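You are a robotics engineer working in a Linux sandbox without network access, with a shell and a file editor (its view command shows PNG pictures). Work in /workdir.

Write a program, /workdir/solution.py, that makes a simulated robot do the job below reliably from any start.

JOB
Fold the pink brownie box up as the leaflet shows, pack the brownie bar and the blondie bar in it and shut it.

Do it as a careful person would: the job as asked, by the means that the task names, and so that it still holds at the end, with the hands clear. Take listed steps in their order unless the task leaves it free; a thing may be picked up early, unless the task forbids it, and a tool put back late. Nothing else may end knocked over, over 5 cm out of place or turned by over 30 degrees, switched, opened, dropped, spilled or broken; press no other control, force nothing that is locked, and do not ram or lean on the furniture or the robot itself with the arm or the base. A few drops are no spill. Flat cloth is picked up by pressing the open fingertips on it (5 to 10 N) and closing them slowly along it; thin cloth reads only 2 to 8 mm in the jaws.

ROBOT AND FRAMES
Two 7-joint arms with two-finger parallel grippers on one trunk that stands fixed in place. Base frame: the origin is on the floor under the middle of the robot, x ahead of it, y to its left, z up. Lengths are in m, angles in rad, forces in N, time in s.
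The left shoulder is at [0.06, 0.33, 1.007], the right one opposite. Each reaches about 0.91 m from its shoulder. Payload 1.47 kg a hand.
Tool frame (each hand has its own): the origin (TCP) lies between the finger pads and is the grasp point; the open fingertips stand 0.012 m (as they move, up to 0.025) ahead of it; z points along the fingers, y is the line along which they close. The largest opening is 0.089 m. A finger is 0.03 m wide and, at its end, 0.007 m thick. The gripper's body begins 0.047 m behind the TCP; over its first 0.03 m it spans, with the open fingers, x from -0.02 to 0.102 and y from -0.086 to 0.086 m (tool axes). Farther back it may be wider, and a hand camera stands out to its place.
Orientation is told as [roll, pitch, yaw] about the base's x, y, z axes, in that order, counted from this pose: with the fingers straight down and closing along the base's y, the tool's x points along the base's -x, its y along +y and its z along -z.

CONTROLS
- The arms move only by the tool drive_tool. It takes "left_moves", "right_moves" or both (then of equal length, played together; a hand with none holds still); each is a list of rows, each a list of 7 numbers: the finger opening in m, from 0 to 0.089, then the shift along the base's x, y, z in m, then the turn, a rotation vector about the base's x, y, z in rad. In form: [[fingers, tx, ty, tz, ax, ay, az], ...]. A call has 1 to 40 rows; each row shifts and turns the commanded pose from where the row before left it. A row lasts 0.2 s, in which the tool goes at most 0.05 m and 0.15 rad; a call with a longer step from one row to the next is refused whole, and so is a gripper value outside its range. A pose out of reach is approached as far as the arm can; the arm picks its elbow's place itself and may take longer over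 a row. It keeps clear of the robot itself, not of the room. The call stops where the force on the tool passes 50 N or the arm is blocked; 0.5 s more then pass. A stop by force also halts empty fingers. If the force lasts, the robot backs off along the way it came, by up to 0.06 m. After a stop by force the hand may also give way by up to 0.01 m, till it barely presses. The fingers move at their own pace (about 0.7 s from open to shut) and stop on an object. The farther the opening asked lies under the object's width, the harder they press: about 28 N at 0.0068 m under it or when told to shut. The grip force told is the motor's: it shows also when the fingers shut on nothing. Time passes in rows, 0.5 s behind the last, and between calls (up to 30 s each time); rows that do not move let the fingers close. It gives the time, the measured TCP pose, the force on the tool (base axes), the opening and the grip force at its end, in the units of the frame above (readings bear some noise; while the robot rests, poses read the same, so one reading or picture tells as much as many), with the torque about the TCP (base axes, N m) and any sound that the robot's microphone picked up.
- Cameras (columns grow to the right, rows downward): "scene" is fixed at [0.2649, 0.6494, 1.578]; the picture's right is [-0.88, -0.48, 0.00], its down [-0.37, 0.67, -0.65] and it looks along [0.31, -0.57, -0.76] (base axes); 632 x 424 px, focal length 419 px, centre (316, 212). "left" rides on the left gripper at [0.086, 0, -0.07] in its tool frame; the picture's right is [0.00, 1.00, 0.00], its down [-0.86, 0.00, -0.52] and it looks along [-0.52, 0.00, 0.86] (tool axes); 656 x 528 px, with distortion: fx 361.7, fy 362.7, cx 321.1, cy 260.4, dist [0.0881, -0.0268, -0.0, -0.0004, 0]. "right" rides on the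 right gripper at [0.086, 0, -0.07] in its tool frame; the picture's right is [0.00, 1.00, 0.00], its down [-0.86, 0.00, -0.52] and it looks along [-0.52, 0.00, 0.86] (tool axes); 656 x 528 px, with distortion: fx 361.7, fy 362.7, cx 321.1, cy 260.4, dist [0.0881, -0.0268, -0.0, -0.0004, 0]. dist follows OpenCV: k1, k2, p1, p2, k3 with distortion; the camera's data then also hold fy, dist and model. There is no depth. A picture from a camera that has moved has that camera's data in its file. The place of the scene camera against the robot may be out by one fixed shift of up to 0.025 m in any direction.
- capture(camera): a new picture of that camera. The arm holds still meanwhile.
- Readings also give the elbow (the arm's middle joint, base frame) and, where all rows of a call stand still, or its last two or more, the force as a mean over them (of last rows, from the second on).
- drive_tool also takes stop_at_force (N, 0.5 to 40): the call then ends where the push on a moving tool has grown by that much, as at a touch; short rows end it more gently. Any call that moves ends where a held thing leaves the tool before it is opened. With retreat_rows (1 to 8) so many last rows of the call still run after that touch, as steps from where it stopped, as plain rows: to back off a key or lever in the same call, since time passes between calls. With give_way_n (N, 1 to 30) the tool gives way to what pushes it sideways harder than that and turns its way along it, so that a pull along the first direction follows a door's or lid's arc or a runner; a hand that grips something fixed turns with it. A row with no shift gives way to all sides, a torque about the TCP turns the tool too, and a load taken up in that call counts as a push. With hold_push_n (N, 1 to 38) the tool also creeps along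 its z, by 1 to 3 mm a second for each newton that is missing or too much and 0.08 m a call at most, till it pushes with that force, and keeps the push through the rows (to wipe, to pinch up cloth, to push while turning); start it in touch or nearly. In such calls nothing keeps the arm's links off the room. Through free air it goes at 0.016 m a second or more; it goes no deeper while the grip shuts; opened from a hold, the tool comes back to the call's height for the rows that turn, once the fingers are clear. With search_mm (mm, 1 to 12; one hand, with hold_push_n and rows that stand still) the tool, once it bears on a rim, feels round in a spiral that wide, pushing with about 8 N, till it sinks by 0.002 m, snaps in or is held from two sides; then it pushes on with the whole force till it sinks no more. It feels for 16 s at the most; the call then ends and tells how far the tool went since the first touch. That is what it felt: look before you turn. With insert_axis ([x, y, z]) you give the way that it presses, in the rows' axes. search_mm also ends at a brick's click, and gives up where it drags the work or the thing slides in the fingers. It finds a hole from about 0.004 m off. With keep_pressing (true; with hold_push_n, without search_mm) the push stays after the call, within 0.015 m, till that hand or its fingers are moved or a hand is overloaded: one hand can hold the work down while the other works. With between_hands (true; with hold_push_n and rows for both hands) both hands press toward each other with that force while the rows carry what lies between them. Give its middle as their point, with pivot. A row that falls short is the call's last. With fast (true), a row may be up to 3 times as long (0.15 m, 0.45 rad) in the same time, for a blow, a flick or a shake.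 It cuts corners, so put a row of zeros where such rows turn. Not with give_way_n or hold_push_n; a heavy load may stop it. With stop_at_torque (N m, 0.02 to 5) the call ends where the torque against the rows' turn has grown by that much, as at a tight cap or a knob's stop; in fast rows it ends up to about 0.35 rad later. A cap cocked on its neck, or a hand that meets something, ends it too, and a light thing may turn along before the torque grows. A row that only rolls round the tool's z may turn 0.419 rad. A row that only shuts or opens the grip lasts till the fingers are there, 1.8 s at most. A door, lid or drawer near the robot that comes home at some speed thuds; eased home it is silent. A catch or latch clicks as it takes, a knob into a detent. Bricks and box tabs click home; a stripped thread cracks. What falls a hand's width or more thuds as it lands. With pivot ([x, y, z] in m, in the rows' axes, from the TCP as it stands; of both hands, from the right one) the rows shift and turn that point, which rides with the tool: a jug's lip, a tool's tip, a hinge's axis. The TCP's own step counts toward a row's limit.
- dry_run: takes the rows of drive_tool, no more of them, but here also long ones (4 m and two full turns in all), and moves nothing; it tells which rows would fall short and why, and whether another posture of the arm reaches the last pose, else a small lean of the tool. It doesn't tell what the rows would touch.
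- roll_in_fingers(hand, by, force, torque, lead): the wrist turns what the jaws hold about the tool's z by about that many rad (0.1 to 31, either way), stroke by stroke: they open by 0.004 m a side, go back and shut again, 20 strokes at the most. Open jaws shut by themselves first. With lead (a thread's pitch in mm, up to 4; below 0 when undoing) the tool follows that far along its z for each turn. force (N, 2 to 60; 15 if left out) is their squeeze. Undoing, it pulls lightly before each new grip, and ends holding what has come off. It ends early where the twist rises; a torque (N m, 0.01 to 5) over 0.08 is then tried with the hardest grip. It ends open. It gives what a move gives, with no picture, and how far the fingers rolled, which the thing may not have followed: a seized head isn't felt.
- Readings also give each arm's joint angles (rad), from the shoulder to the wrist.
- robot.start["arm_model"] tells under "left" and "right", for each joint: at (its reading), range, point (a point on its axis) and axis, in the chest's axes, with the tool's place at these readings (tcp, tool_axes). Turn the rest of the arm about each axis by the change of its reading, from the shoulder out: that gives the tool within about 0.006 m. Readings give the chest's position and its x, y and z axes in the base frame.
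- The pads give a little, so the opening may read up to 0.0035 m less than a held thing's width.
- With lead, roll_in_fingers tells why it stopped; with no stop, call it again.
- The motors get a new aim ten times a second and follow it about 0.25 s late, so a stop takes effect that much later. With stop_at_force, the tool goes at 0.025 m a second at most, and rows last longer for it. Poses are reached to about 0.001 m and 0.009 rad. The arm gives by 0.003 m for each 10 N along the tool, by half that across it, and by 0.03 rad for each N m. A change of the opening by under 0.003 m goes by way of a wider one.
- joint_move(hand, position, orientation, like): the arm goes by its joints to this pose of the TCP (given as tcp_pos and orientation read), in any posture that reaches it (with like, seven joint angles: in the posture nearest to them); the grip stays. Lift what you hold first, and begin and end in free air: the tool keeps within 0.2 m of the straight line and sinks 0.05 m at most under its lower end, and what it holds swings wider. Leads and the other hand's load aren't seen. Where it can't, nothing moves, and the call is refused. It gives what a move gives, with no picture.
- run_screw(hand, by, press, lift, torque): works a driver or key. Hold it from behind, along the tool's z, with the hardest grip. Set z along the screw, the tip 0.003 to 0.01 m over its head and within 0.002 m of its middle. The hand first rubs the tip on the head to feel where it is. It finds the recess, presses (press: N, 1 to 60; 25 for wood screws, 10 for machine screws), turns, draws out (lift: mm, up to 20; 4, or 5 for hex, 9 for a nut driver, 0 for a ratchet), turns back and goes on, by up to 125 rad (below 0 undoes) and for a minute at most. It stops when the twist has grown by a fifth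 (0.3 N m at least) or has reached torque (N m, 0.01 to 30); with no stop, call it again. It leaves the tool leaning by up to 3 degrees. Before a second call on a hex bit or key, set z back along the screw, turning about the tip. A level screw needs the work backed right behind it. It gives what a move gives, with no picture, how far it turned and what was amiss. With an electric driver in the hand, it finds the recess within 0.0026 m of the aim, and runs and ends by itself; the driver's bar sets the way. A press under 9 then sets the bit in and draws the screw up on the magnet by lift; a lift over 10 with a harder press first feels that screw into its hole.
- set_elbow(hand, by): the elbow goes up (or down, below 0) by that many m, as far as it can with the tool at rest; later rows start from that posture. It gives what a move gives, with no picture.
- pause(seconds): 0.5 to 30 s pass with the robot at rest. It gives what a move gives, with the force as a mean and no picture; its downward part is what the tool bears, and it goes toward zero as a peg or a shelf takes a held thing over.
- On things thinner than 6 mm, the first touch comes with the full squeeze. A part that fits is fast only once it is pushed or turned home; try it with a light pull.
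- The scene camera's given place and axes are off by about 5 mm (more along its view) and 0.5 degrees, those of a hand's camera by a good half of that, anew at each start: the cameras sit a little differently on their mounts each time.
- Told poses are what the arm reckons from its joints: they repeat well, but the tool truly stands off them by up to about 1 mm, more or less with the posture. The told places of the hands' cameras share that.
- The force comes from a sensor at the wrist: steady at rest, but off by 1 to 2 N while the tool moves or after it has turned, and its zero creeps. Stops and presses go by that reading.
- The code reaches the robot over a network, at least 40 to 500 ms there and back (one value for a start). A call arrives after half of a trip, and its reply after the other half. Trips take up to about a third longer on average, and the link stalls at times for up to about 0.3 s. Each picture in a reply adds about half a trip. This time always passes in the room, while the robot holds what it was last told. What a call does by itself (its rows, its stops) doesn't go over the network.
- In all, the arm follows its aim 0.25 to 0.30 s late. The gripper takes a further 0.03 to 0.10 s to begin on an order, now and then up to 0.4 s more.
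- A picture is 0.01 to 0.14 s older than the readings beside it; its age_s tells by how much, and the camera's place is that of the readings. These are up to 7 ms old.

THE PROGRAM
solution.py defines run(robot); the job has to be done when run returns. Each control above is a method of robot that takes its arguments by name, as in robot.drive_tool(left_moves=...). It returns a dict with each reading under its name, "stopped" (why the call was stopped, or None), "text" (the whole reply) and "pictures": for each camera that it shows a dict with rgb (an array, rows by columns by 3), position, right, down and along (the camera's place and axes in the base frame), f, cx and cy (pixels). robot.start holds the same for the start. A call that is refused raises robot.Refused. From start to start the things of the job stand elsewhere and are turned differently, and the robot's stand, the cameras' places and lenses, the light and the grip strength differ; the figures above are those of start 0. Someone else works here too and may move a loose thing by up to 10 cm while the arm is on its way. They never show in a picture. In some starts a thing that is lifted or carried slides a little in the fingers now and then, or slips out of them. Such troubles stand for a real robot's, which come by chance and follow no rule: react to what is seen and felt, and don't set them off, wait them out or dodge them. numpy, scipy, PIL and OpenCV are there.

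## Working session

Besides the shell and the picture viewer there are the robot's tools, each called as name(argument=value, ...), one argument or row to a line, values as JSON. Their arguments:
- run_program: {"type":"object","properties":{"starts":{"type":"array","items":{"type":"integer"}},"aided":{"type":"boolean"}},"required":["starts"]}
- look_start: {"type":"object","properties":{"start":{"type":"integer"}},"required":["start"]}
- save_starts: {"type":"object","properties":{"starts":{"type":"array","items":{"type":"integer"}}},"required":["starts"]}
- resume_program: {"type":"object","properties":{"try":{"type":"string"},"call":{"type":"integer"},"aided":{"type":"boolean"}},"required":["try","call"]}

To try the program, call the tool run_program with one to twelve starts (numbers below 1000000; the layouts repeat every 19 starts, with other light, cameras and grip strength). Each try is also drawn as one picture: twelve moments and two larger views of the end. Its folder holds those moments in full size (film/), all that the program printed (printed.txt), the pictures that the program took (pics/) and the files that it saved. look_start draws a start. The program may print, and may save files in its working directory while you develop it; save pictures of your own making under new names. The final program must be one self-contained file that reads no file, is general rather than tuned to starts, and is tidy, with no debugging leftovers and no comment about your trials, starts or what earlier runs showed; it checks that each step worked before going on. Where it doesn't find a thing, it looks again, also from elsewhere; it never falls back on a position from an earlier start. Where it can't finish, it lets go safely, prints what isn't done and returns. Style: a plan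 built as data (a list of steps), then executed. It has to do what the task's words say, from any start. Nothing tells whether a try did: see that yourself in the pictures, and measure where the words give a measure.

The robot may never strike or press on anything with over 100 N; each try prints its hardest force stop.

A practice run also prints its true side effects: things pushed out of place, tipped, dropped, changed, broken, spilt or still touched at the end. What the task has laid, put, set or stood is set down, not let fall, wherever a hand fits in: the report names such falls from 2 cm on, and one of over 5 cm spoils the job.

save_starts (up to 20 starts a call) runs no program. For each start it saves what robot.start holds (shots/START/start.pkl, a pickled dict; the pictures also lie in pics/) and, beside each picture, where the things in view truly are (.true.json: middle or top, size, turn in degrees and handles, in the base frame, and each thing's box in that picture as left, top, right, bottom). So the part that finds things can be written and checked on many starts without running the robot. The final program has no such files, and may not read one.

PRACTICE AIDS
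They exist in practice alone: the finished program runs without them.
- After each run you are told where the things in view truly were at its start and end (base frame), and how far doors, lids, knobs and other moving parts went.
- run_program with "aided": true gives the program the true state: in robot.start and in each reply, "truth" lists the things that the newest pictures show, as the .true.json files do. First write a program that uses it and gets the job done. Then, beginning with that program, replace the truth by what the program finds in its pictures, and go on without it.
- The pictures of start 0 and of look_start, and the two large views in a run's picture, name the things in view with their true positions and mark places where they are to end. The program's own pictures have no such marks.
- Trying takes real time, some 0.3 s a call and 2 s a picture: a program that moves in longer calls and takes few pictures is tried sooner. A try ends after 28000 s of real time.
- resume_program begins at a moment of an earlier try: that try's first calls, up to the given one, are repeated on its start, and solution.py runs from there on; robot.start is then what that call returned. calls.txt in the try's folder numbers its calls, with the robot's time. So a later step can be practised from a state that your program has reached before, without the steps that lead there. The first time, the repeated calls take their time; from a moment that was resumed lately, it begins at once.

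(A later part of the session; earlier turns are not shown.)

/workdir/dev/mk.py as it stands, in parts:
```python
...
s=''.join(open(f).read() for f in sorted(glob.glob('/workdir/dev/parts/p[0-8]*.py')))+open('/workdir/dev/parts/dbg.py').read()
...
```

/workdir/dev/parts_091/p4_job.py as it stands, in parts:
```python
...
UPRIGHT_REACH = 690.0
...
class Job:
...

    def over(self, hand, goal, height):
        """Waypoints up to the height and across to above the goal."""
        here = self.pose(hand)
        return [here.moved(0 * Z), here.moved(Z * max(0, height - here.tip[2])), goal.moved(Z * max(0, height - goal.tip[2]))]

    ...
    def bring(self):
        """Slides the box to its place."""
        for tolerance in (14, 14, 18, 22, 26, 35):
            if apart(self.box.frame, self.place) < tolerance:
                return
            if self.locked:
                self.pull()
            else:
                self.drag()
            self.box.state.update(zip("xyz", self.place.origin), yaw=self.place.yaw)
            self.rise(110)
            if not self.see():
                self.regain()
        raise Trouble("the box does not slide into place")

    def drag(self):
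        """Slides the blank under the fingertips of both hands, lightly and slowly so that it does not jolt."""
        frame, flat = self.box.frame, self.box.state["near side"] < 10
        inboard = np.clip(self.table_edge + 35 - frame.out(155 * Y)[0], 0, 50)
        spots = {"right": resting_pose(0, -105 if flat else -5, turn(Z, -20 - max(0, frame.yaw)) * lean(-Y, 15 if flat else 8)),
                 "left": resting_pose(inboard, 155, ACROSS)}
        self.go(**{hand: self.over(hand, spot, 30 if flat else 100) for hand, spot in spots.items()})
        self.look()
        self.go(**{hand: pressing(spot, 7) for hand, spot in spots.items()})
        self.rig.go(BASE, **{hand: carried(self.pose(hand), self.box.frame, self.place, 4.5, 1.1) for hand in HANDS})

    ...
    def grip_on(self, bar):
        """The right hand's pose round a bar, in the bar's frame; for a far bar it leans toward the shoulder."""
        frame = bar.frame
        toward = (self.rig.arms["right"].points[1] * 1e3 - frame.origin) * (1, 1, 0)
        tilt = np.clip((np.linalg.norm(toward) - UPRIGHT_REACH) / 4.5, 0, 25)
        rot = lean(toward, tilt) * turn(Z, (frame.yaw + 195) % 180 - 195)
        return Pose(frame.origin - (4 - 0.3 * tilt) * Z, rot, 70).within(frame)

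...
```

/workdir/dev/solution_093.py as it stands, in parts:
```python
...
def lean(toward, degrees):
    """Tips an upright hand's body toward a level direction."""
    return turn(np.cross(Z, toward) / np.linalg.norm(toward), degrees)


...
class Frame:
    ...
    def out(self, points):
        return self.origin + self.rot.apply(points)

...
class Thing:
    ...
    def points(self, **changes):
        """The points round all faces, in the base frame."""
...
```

View /workdir/runs/093_start128/film.png

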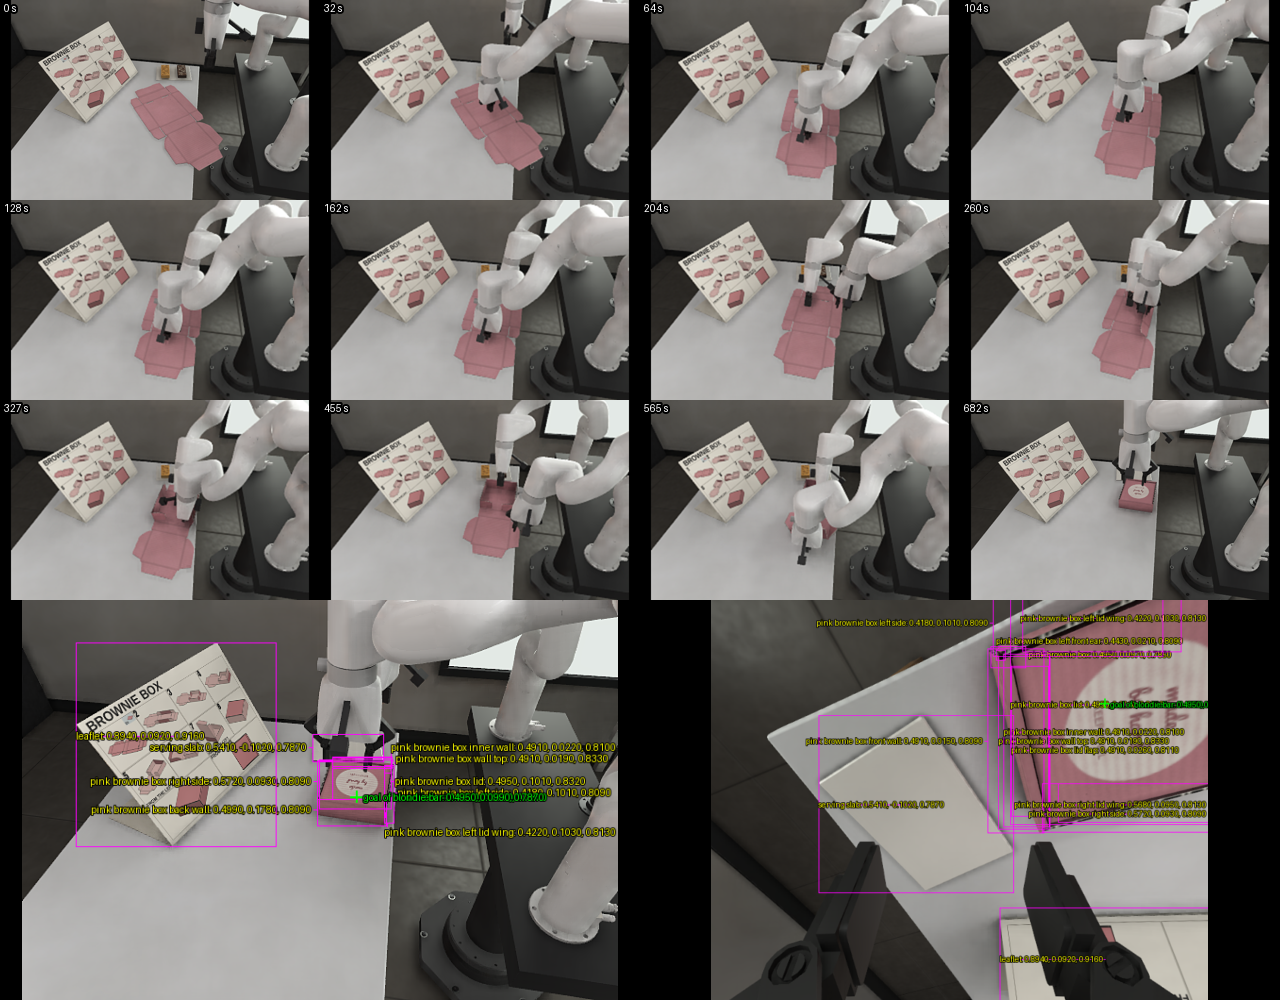

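```bash
cd /workdir/dev; cat parts/dbg.py; cat md.py; cat mk.py; cat main.py; grep -n "def carried" -A22 parts/p3_fold.py;  grep -n "def pressing" -A8 parts/p3_fold.py; grep -n "def resting_pose" -A8 parts/p3_fold.py; grep -n "def apart" -A6 parts/*.py; head -30 ../runs/091_start147/looks.txt | cut -c1-200
```

```text
np.set_printoptions(precision=1,suppress=True,linewidth=200)
import sys,pickle
SH={'left side':'LS','right side':'RS','left front ear':'LFE','right front ear':'RFE','left back ear':'LBE','right back ear':'RBE','front wall':'FW','wall top':'WT','inner wall':'IW','back wall':'BW','lid':'LID','left lid wing':'LW','right lid wing':'RW','lid flap':'FL'}
def LOG(*a): print(*a,file=open('log.txt','a'))
def truth(rig): return {t['name']:t for t in rig.reply.get('truth',[])}
def true_frame(rig):
    T=truth(rig); b=T.get('pink brownie box')
    if b is None: return None
    M={'left side':(-76.2,0.4),'right side':(76.2,0.4),'front wall':(0,-81.5),'back wall':(0,81.5)}
    P=[(M[k],T['pink brownie box '+k]['pivot'][:2]) for k in M if 'pink brownie box '+k in T]+[((0,0),b['centre'][:2])]
    a=np.array([complex(*p[0]) for p in P]); c=np.array([complex(*p[1]) for p in P])*1e3
    y=np.degrees(np.angle(np.sum((c-c.mean())*np.conj(a-a.mean())))) if len(P)>2 else b['yaw']
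    y=np.clip(y,b['yaw']-.5,b['yaw']+.5); o=c.mean()-a.mean()*np.exp(1j*np.radians(y))
    return Frame(vec(o.real,o.imag,783.8),float(y))
_seen={}; _job=[]; _calls=[0]; _pics={}
def jobstate(j):
    fl=lambda d:{k:float(v) for k,v in d.items()}
    return dict(box=fl(j.box.state),bars={n:fl(b.state) for n,b in j.bars.items()},cams={n:(c.mount.tolist(),None if c.white is None else c.white.tolist()) for n,c in j.cameras.items()},
      place=j.place and (j.place.origin.tolist(),float(j.place.yaw)),rest={k:(v.item() if hasattr(v,'item') else v) for k,v in vars(j).items() if k not in('rig','box','bars','cameras','place')})
def logstate(rig,hands,tag):
    frame=_job[0].box.frame
    T=truth(rig); o=f"{rig.reply['t']:.0f} #{_calls[0]} {tag} "+' '.join(f"{h[0]}{frame.into(rig.tip(h))}g{rig.opening(h):.0f} F{frame.rot.inv().apply(rig.force(h)).round()}" for h in hands)
    for h in HANDS:
        if h not in hands and rig.arms[h].pose.push.any(): o+=f" {h[0]}F{frame.rot.inv().apply(rig.force(h)).round()}"
        if rig.reply[h+'_elbow'][2]<1.02: o+=f" ELBOW{h[0]}{rig.reply[h+'_elbow'][2]}"
    f=true_frame(rig)
    if f and T['pink brownie box']['tilt']>1: o+=f" tilt{T['pink brownie box']['tilt']}"
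    if f and 'pink brownie box back wall' not in T and 'pink brownie box lid' in T:
        t=T['pink brownie box lid']; c=f.into(vec(*t['centre'])*1e3); a=np.radians(t['now'])
        T['pink brownie box back wall']={'now':float(np.degrees(np.arctan2(c[2]-1.4,c[1]-81.5)-np.arctan2(76.5*np.sin(a),48+76.5*np.cos(a))))}
    for k,v in SH.items():
        t=T.get('pink brownie box '+k)
        if t and abs(t['now']-_seen.get(v,0))>1.5: _seen[v]=t['now']; o+=f" {v}={t['now']:.0f}"
    LOG(re.sub(r'\.(?=[ \]])|(?<=[ \[]) +| +(?=\])','',o),*[l[:150] for l in rig.reply['text'].split('\n') if not l.startswith(('t:','stops so','left_','right_','left joints','right joints','chest','truth'))])
    open('joints.txt','a').write(repr({**{k:v for k,v in rig.reply.items() if k not in('text','pictures','arm_model')},'tag':tag,'call':_calls[0],'job':jobstate(_job[0]),'cmd':{h:(a.tcp.tolist(),a.rot.as_rotvec().tolist(),a.pose.tip.tolist(),float(a.pose.gap),a.pose.push.tolist()) for h,a in rig.arms.items()}})+'\n')
_go=Rig.go
def _logged(self,frame,**ways):
    f=sys._getframe(1)
    if f.f_code.co_name=='go': f=f.f_back
    try: _go(self,frame,**ways)
    finally: logstate(self,[h for h in HANDS if h in ways],f.f_code.co_name)
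Rig.go=_logged
_views=Job.views
def _saved(self,*names):
    _pics.clear(); v=_views(self,*names); f=true_frame(self.rig)
    open('looks.txt','a').write(repr(dict(call=_calls[0],tag=sys._getframe(1).f_code.co_name,pics=dict(_pics),q={h:a.joints.tolist() for h,a in self.rig.arms.items()},job=jobstate(self),expected=[{k:float(v) for k,v in g.items()} for g in sys._getframe(1).f_locals.get('guesses',())],
       true=f and [*f.origin.tolist(),f.yaw],angles=dict(_seen),bars={k:t for k,t in truth(self.rig).items() if k.endswith(' bar')}))+'\n'); return v
Job.views=_saved
def poserr():
    j=_job[0]; f=true_frame(j.rig); g=j.box.frame
    return f"at{g.origin}{g.yaw:.1f}"+(f" ERR{f.into(g.origin)}{g.yaw-f.yaw:.1f}" if f else '')
_track=track
_fit=fit; _fits=[]
def fit(*a,**k):
    r=_fit(*a,**k); _fits.append((int(r[0].sum()),int(r[1].sum()))); return r
def track(box,views,*g,**k):
    _fits.clear(); r=_track(box,views,*g,**k); LOG('  SEE',poserr(),{k:round(box.state[k]) for k in (g[0] if g else ())},'' if r else 'NOFIT',_fits[1::2]); return r
_find_bar=find_bar
def find_bar(bar,*a):
    r=_find_bar(bar,*a); t=truth(_job[0].rig).get(bar.name+' bar')
    LOG('  BAR',bar.name,r,bar.frame.origin,round(bar.frame.yaw),t and f"ERR{bar.frame.origin-vec(*t['centre'])*1e3}{(bar.frame.yaw-t['yaw']+90)%180-90:.0f} tilt{t['tilt']}"); return r
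class Counted:
    def __init__(s,r): s._r=r; s.start=dict(r.start); s.Refused=r.Refused
    def __getattr__(s,k):
        def f(**kw):
            _calls[0]+=1
            if k=='capture': _pics[kw['camera']]=_calls[0]
            return getattr(s._r,k)(**kw)
        return f
def make(robot):
    robot=Counted(robot)
    if RESUME: robot.start.setdefault('arm_model',RESUME['arm_model']); _calls[0]=RESUME['call']
    job=Job(robot); _job.append(job)
    if RESUME:
        for h,a in job.rig.arms.items():
            c=RESUME['cmd'][h]; a.tcp=vec(*c[0]); a.rot=Rotation.from_rotvec(c[1]); a.pose=Pose(vec(*c[2]),a.rot,c[3],vec(*c[4]))
        s=RESUME['job']; job.box.state=s['box']; vars(job).update(s['rest']); job.place=s['place'] and Frame(vec(*s['place'][0]),s['place'][1])
        for n in job.bars: job.bars[n].state=s['bars'][n]
        job.cameras.update({n:Camera(vec(*m),np.float32(w)) for n,(m,w) in s['cams'].items()})
    return job
_carry=carry_out
def carry_out(job,step):
    LOG('STEP',PLAN.index(step),step.title); r=_carry(job,step)
    if r and step is PLAN[0]: LOG('  SURVEY',poserr(),'edge',round(job.table_edge),'leaflet',round(min(job.leaflet,9999)),*[c.mount for c in job.cameras.values()])
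    return r
_print=print
def LOG(*a): _print(*a,file=open('log.txt','a'))
def print(*a): _print(*a); LOG('TROUBLE' if ':' in a[0] else 'DONE',a[0].split(':')[-1] or 'GAVE UP')
def play(job,steps):
    for step in steps:
        if not carry_out(job,step): job.let_go(); job.rise(110); print('Not done:',step.title); return
    print('done')
V=dict(tilt=0,force=12)
def carried(pose, start, goal, share=1.0):
    return [pose.out_of(Frame(start.origin + part * (goal.origin - start.origin), start.yaw + part * (goal.yaw - start.yaw)))
            for part in np.linspace(0, share, int(apart(start, goal) / V['step']) + 2)[1:]]
def drag(self):
        frame, flat = self.box.frame, True
        inboard = np.clip(self.table_edge + 35 - frame.out(155 * Y)[0], 0, 50)
        spots = {"right": resting_pose(0, -105, turn(Z, -20 - max(0, frame.yaw)) * lean(-Y, 15)),
                 "left": resting_pose(inboard, 155, lean(Y,V['tilt'])*ACROSS)}
        self.go(**{hand: self.over(hand, spot, 30) for hand, spot in spots.items()})
        self.go(**{hand: pressing(spot, V['force']) for hand, spot in spots.items()})
        self.rig.go(BASE, **{hand: carried(self.pose(hand), self.box.frame, self.place, 1.2) for hand in HANDS})
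def run(robot):
    job=make(robot); carry_out(job,PLAN[0]); a=job.box.frame
    b=job.choose_place(-8, [(EASIEST_X, y) for y in range(150, 320, 5)], ((85, 135, 150), (-205, -160, 300)), 118)
    for step,force in ((4.5,20),(4.5,12),(9,7),(4.5,7),(4.5,12),(9,7),(4.5,7)):
        V.update(step=step,force=force); o=[]
        for goal in (b,a)*3:
            job.place=goal
            try: drag(job); o.append('.'); job.box.state.update(zip("xyz", goal.origin), yaw=goal.yaw)
            except Trouble as t: o.append('S'+str(t)[15:24])
            job.rise(110)
            if not job.see(): job.regain()
            o.append(round(apart(job.box.frame,goal)))
        _print(step,force,*o)
# usage: mk.py main.py [try call]  -> solution.py (debug build; with resume state)
import sys,glob,pickle,re
s=''.join(open(f).read() for f in sorted(glob.glob('/workdir/dev/parts/p[0-8]*.py')))+open('/workdir/dev/parts/dbg.py').read()
R=None
class Frame:
    def __init__(s,origin,yaw): s.o,s.y=origin,yaw
    def __repr__(s): return f"Frame(vec(*{s.o}),{float(s.y)})"
import numpy as np
array=list; inf=1e9
if len(sys.argv)>2:
    d=glob.glob(f'/workdir/runs/{sys.argv[2]}*')[0]
    R=[x for x in map(eval,open(d+'/joints.txt')) if x['call']==int(sys.argv[3])][-1]
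    R={k:R[k] for k in('cmd','job','call')}
    R['arm_model']=pickle.load(open('/workdir/shots/%d/start.pkl'%(int(d.split('start')[-1])%19),'rb'))['arm_model']
open('/workdir/solution.py','w').write(s+f'RESUME={R!r}\n'+open(sys.argv[1]).read())
def run(robot):
    play(make(robot),PLAN)
101:def carried(pose, start, goal, step, share=1.0):
102-    """The way of a pose that is fixed to the box while the box slides from one frame to the other."""
103-    return [pose.out_of(Frame(start.origin + part * (goal.origin - start.origin), start.yaw + part * (goal.yaw - start.yaw)))
104-            for part in np.linspace(0, share, int(apart(start, goal) / step) + 2)[1:]]
92:def pressing(spot, force):
93-    return [spot.moved(8 * Z), spot.moved(Z, step=4), replace(spot, push=-force * Z)]
94-
95-
96-def apart(first, second):
97-    """How far the box's rim travels between two of its frames (mm)."""
98-    return np.linalg.norm(first.origin - second.origin) + 3 * abs(first.yaw - second.yaw)
99-
100-
87:def resting_pose(x, y, rot):
88-    """The shut fingertips on card that lies flat."""
89-    return Pose(vec(x, y, CARD - 0.5 + np.abs(rot.inv().apply(Z)) @ vec(15, 4, 0)), rot, 0.0)
90-
91-
92-def pressing(spot, force):
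93-    return [spot.moved(8 * Z), spot.moved(Z, step=4), replace(spot, push=-force * Z)]
94-
95-
parts/p3_fold.py:96:def apart(first, second):
parts/p3_fold.py-97-    """How far the box's rim travels between two of its frames (mm)."""
parts/p3_fold.py-98-    return np.linalg.norm(first.origin - second.origin) + 3 * abs(first.yaw - second.yaw)
parts/p3_fold.py-99-
parts/p3_fold.py-100-
parts/p3_fold.py-101-def carried(pose, start, goal, step, share=1.0):
parts/p3_fold.py-102-    """The way of a pose that is fixed to the box while the box slides from one frame to the other."""
{'call': 6, 'tag': 'glance', 'pics': {'scene': 4, 'left': 5, 'right': 6}, 'q': {'left': [1.194, -0.456, -0.635, 1.97, -0.262, 1.548, -2.527], 'right': [0.243, -0.347, 0.089, 1.984, 0.031, 1.503, -2.81
{'call': 8, 'tag': 'survey', 'pics': {'left': 8}, 'q': {'left': [1.129, -0.225, -0.78, 2.108, -0.168, 1.201, -2.368], 'right': [0.278, -0.016, 0.23, 1.957, 0.0, 1.201, -2.286]}, 'job': {'box': {'x': 5
{'call': 10, 'tag': 'survey', 'pics': {'left': 10}, 'q': {'left': [0.902, -0.192, -0.574, 2.114, -0.112, 1.19, -0.843], 'right': [0.279, -0.017, 0.23, 1.962, 0.002, 1.197, -2.288]}, 'job': {'box': {'x
{'call': 13, 'tag': 'survey', 'pics': {'left': 13}, 'q': {'left': [0.524, -0.162, -0.223, 2.112, -0.038, 1.187, 0.672], 'right': [0.279, -0.017, 0.23, 1.962, 0.002, 1.197, -2.288]}, 'job': {'box': {'x
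{'call': 15, 'tag': 'survey', 'pics': {'left': 15}, 'q': {'left': [0.384, -0.159, -0.091, 2.114, -0.016, 1.185, 2.22], 'right': [0.279, -0.017, 0.23, 1.962, 0.002, 1.197, -2.288]}, 'job': {'box': {'x'
{'call': 17, 'tag': 'survey', 'pics': {'right': 17}, 'q': {'left': [0.497, -0.162, -0.199, 2.114, -0.035, 1.187, 2.232], 'right': [0.279, -0.017, 0.23, 1.962, 0.002, 1.197, -2.288]}, 'job': {'box': {'
{'call': 23, 'tag': 'see', 'pics': {'left': 22, 'right': 23}, 'q': {'left': [0.442, -0.059, -0.367, 2.515, -0.03, 0.682, 2.351], 'right': [0.421, 0.771, 0.272, 1.4, -0.052, 0.78, -2.162]}, 'job': {'bo
{'call': 29, 'tag': 'see', 'pics': {'left': 28, 'right': 29}, 'q': {'left': [0.302, 0.016, -0.319, 2.169, 0.007, 0.955, 1.33], 'right': [0.967, 0.234, -0.133, 1.972, -0.157, 0.717, -0.942]}, 'job': {'
{'call': 32, 'tag': 'see', 'pics': {'left': 31, 'right': 32}, 'q': {'left': [0.304, 0.119, -0.318, 2.311, 0.059, 0.717, 1.641], 'right': [0.564, 0.517, 0.117, 1.805, 0.15, 0.606, -2.25]}, 'job': {'box
{'call': 37, 'tag': 'see', 'pics': {'left': 36, 'right': 37}, 'q': {'left': [0.265, -0.002, -0.283, 2.192, -0.005, 0.951, 1.393], 'right': [0.763, 0.227, 0.016, 1.988, 0.056, 0.67, -1.766]}, 'job': {'
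{'call': 40, 'tag': 'see', 'pics': {'left': 39, 'right': 40}, 'q': {'left': [0.258, 0.138, -0.281, 2.285, 0.054, 0.728, 1.52], 'right': [0.639, 0.463, 0.066, 1.885, 0.195, 0.576, -2.253]}, 'job': {'bo
{'call': 45, 'tag': 'see', 'pics': {'left': 44, 'right': 45}, 'q': {'left': [0.241, -0.005, -0.26, 2.194, -0.003, 0.949, 1.403], 'right': [0.742, 0.236, 0.019, 1.976, 0.117, 0.684, -1.951]}, 'job': {'
{'call': 48, 'tag': 'see', 'pics': {'left': 47, 'right': 48}, 'q': {'left': [0.236, 0.143, -0.255, 2.279, 0.051, 0.73, 1.484], 'right': [0.702, 0.435, 0.017, 1.932, 0.216, 0.553, -2.217]}, 'job': {'bo
{'call': 53, 'tag': 'see', 'pics': {'left': 52, 'right': 53}, 'q': {'left': [0.222, -0.003, -0.241, 2.19, -0.002, 0.955, 1.403], 'right': [0.778, 0.239, -0.021, 1.967, 0.129, 0.693, -1.972]}, 'job': {
{'call': 57, 'tag': 'see', 'pics': {'left': 56, 'right': 57}, 'q': {'left': [0.382, -0.391, -0.019, 2.74, -0.082, 0.656, 1.941], 'right': [0.52, 0.651, 0.241, 1.693, 0.501, 0.501, -2.8]}, 'job': {'box
{'call': 63, 'tag': 'see', 'pics': {'left': 62, 'right': 63}, 'q': {'left': [0.349, -0.25, 0.012, 2.786, -0.087, 0.478, 1.944], 'right': [0.478, 0.691, 0.298, 1.726, 0.531, 0.4, -2.864]}, 'job': {'box
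{'call': 68, 'tag': 'see', 'pics': {'left': 67, 'right': 68}, 'q': {'left': [0.387, -0.258, -0.058, 2.592, -0.059, 0.723, 1.869], 'right': [0.475, 0.691, 0.302, 1.728, 0.529, 0.396, -2.868]}, 'job': {
{'call': 72, 'tag': 'see', 'pics': {'left': 71, 'right': 72}, 'q': {'left': [0.297, 0.567, -0.098, 1.497, 0.077, 1.22, 1.677], 'right': [0.557, 0.518, 0.298, 1.932, 0.569, 0.351, -2.782]}, 'job': {'bo
{'call': 78, 'tag': 'see', 'pics': {'left': 77, 'right': 78}, 'q': {'left': [0.302, 0.618, -0.099, 1.555, 0.087, 1.112, 1.67], 'right': [0.476, 0.578, 0.396, 1.951, 0.564, 0.258, -2.831]}, 'job': {'bo
{'call': 83, 'tag': 'see', 'pics': {'left': 82, 'right': 83}, 'q': {'left': [0.328, 0.414, -0.115, 1.73, 0.068, 1.091, 1.695], 'right': [0.475, 0.578, 0.396, 1.951, 0.564, 0.258, -2.829]}, 'job': {'bo
{'call': 87, 'tag': 'see', 'pics': {'left': 86, 'right': 87}, 'q': {'left': [-0.122, 0.442, 0.11, 1.731, 0.19, 0.995, -0.19], 'right': [0.552, 0.564, 0.239, 1.813, 0.38, 0.485, -2.653]}, 'job': {'box'
{'call': 92, 'tag': 'see', 'pics': {'left': 91, 'right': 92}, 'q': {'left': [-0.117, 0.225, 0.131, 2.04, 0.229, 0.901, -0.197], 'right': [0.531, 0.606, 0.267, 1.831, 0.394, 0.414, -2.688]}, 'job': {'b
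{'call': 97, 'tag': 'see', 'pics': {'left': 96, 'right': 97}, 'q': {'left': [-0.108, -0.098, 0.103, 2.429, 0.293, 0.843, -0.267], 'right': [0.531, 0.606, 0.267, 1.831, 0.393, 0.414, -2.688]}, 'job': {
{'call': 101, 'tag': 'see', 'pics': {'left': 100, 'right': 101}, 'q': {'left': [-0.038, 0.072, 0.171, 2.25, 0.339, 0.84, 1.396], 'right': [0.49, 0.682, 0.079, 1.37, 0.152, 0.976, -2.602]}, 'job': {'bo
{'call': 106, 'tag': 'see', 'pics': {'left': 105, 'right': 106}, 'q': {'left': [-0.028, 0.195, 0.178, 2.314, 0.382, 0.628, 1.335], 'right': [0.559, 0.538, 0.108, 1.611, 0.138, 0.864, -2.515]}, 'job': 
{'call': 111, 'tag': 'see', 'pics': {'left': 110, 'right': 111}, 'q': {'left': [-0.026, 0.195, 0.176, 2.314, 0.379, 0.628, 1.339], 'right': [0.623, 0.304, 0.169, 1.974, 0.138, 0.716, -2.396]}, 'job': 
{'call': 118, 'tag': 'see', 'pics': {'left': 117, 'right': 118}, 'q': {'left': [0.192, -0.087, -0.239, 1.953, -0.017, 1.274, 1.461], 'right': [0.44, 0.34, 0.372, 1.604, -0.127, 1.223, -1.888]}, 'job':
{'call': 122, 'tag': 'see', 'pics': {'left': 121, 'right': 122}, 'q': {'left': [0.272, 0.072, -0.145, 2.243, 0.363, 0.846, 1.395], 'right': [0.246, 0.278, 0.41, 1.95, -0.005, 0.841, -2.438]}, 'job': {
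{'call': 130, 'tag': 'see', 'pics': {'left': 129, 'right': 130}, 'q': {'left': [0.269, 0.19, -0.117, 2.316, 0.468, 0.646, 1.283], 'right': [0.241, 0.321, 0.473, 1.847, -0.054, 0.913, -2.358]}, 'job': 
{'call': 134, 'tag': 'see', 'pics': {'left': 133, 'right': 134}, 'q': {'left': [0.286, 0.133, -0.148, 2.295, 0.035, 0.714, 1.614], 'right': [0.241, 0.323, 0.473, 1.845, -0.056, 0.913, -2.358]}, 'job':
```

```bash
cd /workdir/runs; for d in 091_start*; do echo "$d drags: $(( $(grep -c ' drag ' $d/log.txt) / 3 ))"; done; sed -n '/STEP 1 /,/STEP 2 /p' 091_start147/log.txt | cut -c1-170; grep SURVEY 091_start147/log.txt; for d in 078_start71 052_start33; do sed -n '/STEP 1 /,/STEP 2 /p' $d/log.txt | cut -c1-170; done; for d in 093_*; do echo $d $(wc -l < $d/calls.txt); done
```

```text
091_start120 drags: 2
091_start121 drags: 1
091_start122 drags: 1
091_start125 drags: 1
091_start137 drags: 3
091_start138 drags: 1
091_start142 drags: 1
091_start145 drags: 1
091_start146 drags: 1
091_start147 drags: 4
091_start96 drags: 1
091_start98 drags: 2
STEP 1 slide the blank to where both hands reach it
47 #21 drag l[-0.5 154.8 30.1]g0 F[-1 1 0] r[-0.2 -105.9 30.7]g0 F[-0 0 0]
  SEE at[545.5 180.9 784.4]39.3 {}  [(156, 160), (156, 160)]
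50 #24 drag l[0.1 155.4 2.2]g0 F[-2 2 8] r[-0 -105.7 3.1]g0 F[1 -1 6]
61 #26 drag l[77.6 141 2.2]g0 F[-3 6 11] r[-126.7 -25.8 3.1]g0 F[1 -3 7]
62 #27 rise l[6.4 154.6 109.7]g0 F[-2 0 0] r[-13.7 -106.1 110]g0 F[0 -1 1]
  SEE at[524.1 181.2 784.4]7.2 {}  [(29, 223), (277, 286)]
67 #30 drag l[0.1 155.3 29.7]g0 F[-2 1 0] r[0.4 -104.9 29.9]g0 F[-0 -0 1]
  SEE at[524.1 182.  784.4]7.0 {}  [(154, 158), (154, 158)]
70 #33 drag l[-0.4 155.1 2.4]g0 F[-4 1 8] r[-0.4 -104.8 2.8]g0 F[-2 -1 8]
75 #34 drag l[6.8 157.4 2.2]g0 F[-4 1 8] r[-64.2 -94.8 3]g0 F[3 -2 7]
76 #35 rise l[0.3 155.4 109]g0 F[-3 0 -1] r[-6.6 -105.3 109.9]g0 F[-0 -0 1]
  SEE at[512.  183.7 784.4]0.5 {}  [(60, 211), (269, 271)]
80 #38 drag l[0.4 155.7 29.5]g0 F[-1 0 0] r[0.1 -104.9 30.1]g0 F[0 -0 1]
  SEE at[511.7 184.1 784.4]0.4 {}  [(160, 162), (160, 162)]
82 #41 drag l[-0.2 155.5 2.4]g0 F[-3 1 8] r[-0.2 -105.3 2.8]g0 F[-1 -1 7]
86 #42 drag l[1.4 155 2.3]g0 F[-4 2 8] r[-39 -103.8 3.3]g0 F[3 -1 6]
87 #43 rise l[0.7 155.8 110.3]g0 F[-2 1 0] r[-3.9 -106.2 109.3]g0 F[0 0 1]
  SEE at[505.5 183.5 784.4]-2.0 {}  [(272, 275), (272, 275)]
90 #46 drag l[0.9 155 29.3]g0 F[-2 0 0] r[-0 -105 30.2]g0 F[0 0 1]
  SEE at[505.4 183.9 784.4]-2.1 {}  [(157, 162), (157, 162)]
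93 #49 drag l[0.7 155.3 2.3]g0 F[-3 1 8] r[-0.3 -104.6 3.1]g0 F[1 1 5]
96 #50 drag l[1.1 155.5 2.4]g0 F[-4 1 7] r[-27 -104.8 3]g0 F[3 -1 6]
98 #51 rise l[0.5 155.1 109.8]g0 F[-2 -0 0] r[-2.4 -106 110.2]g0 F[0 -0 0]
  SEE at[501.5 183.7 784.4]-3.3 {}  [(272, 274), (272, 274)]
STEP 2 fold the near side up
  SURVEY at[545.4 180.1 784.4]39.2 edge 401 leaflet 797 [-0.7  1.5  0.5 -0.   0.2  0.1] [ 0.1  0.7  1.   0.1 -0.1 -0.1]
STEP 1 slide the blank to where both hands reach it
45 #21 drag l[-0.4 154.7 29.9]g0 F[-2 3 0] r[0.8 -105.5 31.7]g0 F[0 -0 -0]
  SEE at[543.5 180.4 783. ]39.5 {}  [(157, 159), (157, 159)]
48 #24 drag l[-0 155 2.7]g0 F[-1 3 10] r[0.1 -105.8 3.8]g0 F[-1 -0 11]
53 #25 drag l[83.3 132.3 2.5]g0 F[-5 11 13] r[-132.5 -17.2 3.4]g0 F[2 -5 11]
56 #26 rise l[15.1 151.8 110.5]g0 F[-7 2 0] r[-27.7 -104 110.1]g0 F[-0 -0 -0]
  SEE at[509.6 179.3 783. ]1.4 {}  [(28, 210), (273, 283)]
60 #29 drag l[-0.1 155 30.2]g0 F[-6 2 0] r[0.7 -104.7 29.6]g0 F[0 -0 -0]
  SEE at[510.2 179.9 783. ]1.6 {}  [(158, 163), (158, 163)]
62 #32 drag l[0.2 155.3 2.5]g0 F[-7 4 12] r[0.3 -104.8 3.5]g0 F[-1 -1 11]
64 #33 drag l[5 158.7 2.3]g0 F[-11 2 14] r[-40.6 -98.2 3.6]g0 F[6 -2 10]
66 #34 rise l[1 155.3 110.2]g0 F[-6 2 0] r[-7.7 -104.3 109.7]g0 F[0 0 -1]
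  SEE at[501.2 183.8 783. ]-3.3 {}  [(273, 278), (273, 278)]
70 #37 drag l[0.4 154.8 29.8]g0 F[-6 2 0] r[-0.3 -104.9 30.7]g0 F[1 -0 -1]
  SEE at[501.4 183.8 783. ]-3.2 {}  [(159, 164), (159, 164)]
73 #40 drag l[-0.3 155 2.5]g0 F[-7 3 12] r[-0.4 -104.6 3.4]g0 F[0 -0 10]
74 #41 drag l[0.8 155.1 2.3]g0 F[-8 2 13] r[-20.5 -104.9 3.7]g0 F[6 -1 9]
76 #42 rise l[-0.2 155.1 109.2]g0 F[-6 1 0] r[-4.6 -105.4 110.2]g0 F[0 0 -0]
  SEE at[497.1 184.5 783. ]-4.9 {}  [(271, 275), (271, 275)]
STEP 2 fold the near side up
STEP 1 slide the blank to where both hands reach it
34 #21 drag l[0.1 155.2 29.8]g0 F[0 0 0] r[-0.2 -104.7 29.3]g0 F[-0 0 0]
  SEE at[542.7 179.9 783.8]39.2 ERR[-1.4 -0.3  0. ]-0.0 {}  [(348, 358), (348, 358)]
38 #25 drag l[-0.1 155.5 2.3]g0 F[-0 1 13] r[0.5 -104.8 3.1]g0 F[-1 1 12]
43 #26 drag l[84.4 133.4 2.4]g0 F[-1 5 13] r[-130.6 -17.2 3.3]g0 F[1 -6 14]
45 #27 rise l[13.9 152.7 109.6]g0 F[0 0 0] r[-27.5 -103.9 109.6]g0 F[0 -0 0]
  SEE at[516.4 179.3 783.8]2.4 ERR[-1.2 -0.9  0. ]-0.1 {}  [(85, 299), (431, 433)]
49 #31 drag l[-0.9 155.5 29.3]g0 F[1 0 1] r[1 -105 30.2]g0 F[-0 0 1]
  SEE at[516.4 179.2 783.8]2.5 ERR[-1.3 -1.   0. ]0.0 {}  [(353, 359), (353, 359)]
53 #35 drag l[-0.5 155.2 2.4]g0 F[-1 1 15] r[0.6 -105.5 3]g0 F[-1 -1 11]
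55 #36 drag l[1.3 159.5 2.5]g0 F[-3 0 15] r[-49.7 -96 3]g0 F[5 -3 11]
57 #37 rise l[-0.4 155.4 108.9]g0 F[0 0 0] r[-9.3 -104.3 110.1]g0 F[-0 -0 0]
  SEE at[505.3 182.7 783.8]-2.1 ERR[-1.4 -1.6  0. ]-0.1 {}  [(425, 426), (426, 426)]
61 #41 drag l[-0.8 155.3 28.4]g0 F[0 -0 0] r[0.4 -104.4 29.7]g0 F[0 -0 0]
  SEE at[505.3 182.9 783.8]-2.1 ERR[-1.6 -1.5  0. ]0.1 {}  [(356, 365), (356, 365)]
64 #45 drag l[-0.7 155.3 2.4]g0 F[-1 -0 14] r[0.3 -104.7 2.9]g0 F[-1 0 11]
66 #46 drag l[-0.1 155.8 2.2]g0 F[-1 0 14] r[-26.6 -104.2 3.2]g0 F[5 -1 10]
68 #47 rise l[-0.6 155.4 108.9]g0 F[1 1 1] r[-5 -104.7 109.8]g0 F[-0 -0 0]
  SEE at[500.4 183.6 783.8]-3.9 ERR[-1.7 -1.4  0. ]-0.1 {}  [(424, 427), (424, 427)]
71 #51 drag l[-0.1 154.8 28.8]g0 F[0 0 1] r[0.3 -105.2 29.6]g0 F[-0 -0 0]
  SEE at[500.7 183.7 783.8]-3.8 ERR[-1.5 -1.3  0. ]-0.0 {}  [(355, 363), (355, 363)]
75 #55 drag l[0.1 155.5 2.4]g0 F[-2 -0 14] r[0.3 -104.7 2.9]g0 F[-1 -0 12]
76 #56 drag l[0.6 155.9 2.4]g0 F[-2 0 15] r[-17.3 -105.4 2.9]g0 F[5 -1 10]
78 #57 rise l[-0.6 154.9 108.9]g0 F[0 0 1] r[-2.9 -105.6 109.9]g0 F[0 -0 0]
  SEE at[497.9 184.1 783.8]-4.8 ERR[-1.3 -1.4  0. ]-0.2 {}  [(425, 428), (425, 428)]
STEP 2 fold the near side up
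093_start127 289
093_start128 432
093_start129 282
093_start130 270
093_start131 279
093_start132 288
093_start133 272
093_start134 263
093_start135 287
093_start136 282
093_start139 282
093_start140 273
```

```bash
cd /workdir/dev; cat ed.py; cat > /tmp/e.py <<'E'
p='/workdir/dev/parts/p4_job.py'; s=open(p).read()
def rep(a,b):
    global s
    assert s.count(a)==1,a; s=s.replace(a,b)
rep('''        for tolerance in (14, 14, 18, 22, 26, 35):
''','''        for attempt, tolerance in enumerate((14, 14, 18, 22, 26, 35)):
''')
rep('''                self.drag()
''','''                self.drag(again=attempt > 0)
''')
rep('''    def drag(self):
        """Slides the blank under the fingertips of both hands, lightly and slowly so that it does not jolt."""
        frame, flat = self.box.frame, self.box.state["near side"] < 10
''','''    def drag(self, again):
        """Slides the blank under the fingertips of both hands, lightly and slowly so that it does not jolt.
        The right hand reaches farther when it leans, but slips less when it stands upright."""
        frame, flat = self.box.frame, self.box.state["near side"] < 10
        near = all(np.linalg.norm(self.to_shoulder(each.out(-105 * Y))) < UPRIGHT_REACH for each in (frame, self.place))
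        tilt = 8 if not flat else 0 if again and near else 15
''')
rep('''lean(-Y, 15 if flat else 8))''','''lean(-Y, tilt))''')
rep('''        toward = (self.rig.arms["right"].points[1] * 1e3 - frame.origin) * (1, 1, 0)
''','''        toward = self.to_shoulder(frame.origin)
''')
rep('''    def over(self, hand, goal, height):
''','''    def to_shoulder(self, point):
        """The level way from a point to the right shoulder."""
        return (self.rig.arms["right"].points[1] * 1e3 - point) * (1, 1, 0)

    def over(self, hand, goal, height):
''')
open(p,'w').write(s)
E
python3 - < /tmp/e.py; printf 'def run(robot):\n    play(make(robot),PLAN[:3])\n' > m3.py; python3 mk.py m3.py
```

```text
def edit(p,*pairs):
    p='/workdir/dev/parts/'+p; s=open(p).read()
    for a,b in pairs:
        if isinstance(a,tuple):
            i=s.index(a[0]); j=s.index(a[1],i) if a[1] else len(s); s=s[:i]+b+s[j:]
        else:
            assert s.count(a)==1,(s.count(a),a); s=s.replace(a,b)
    open(p,'w').write(s)
```

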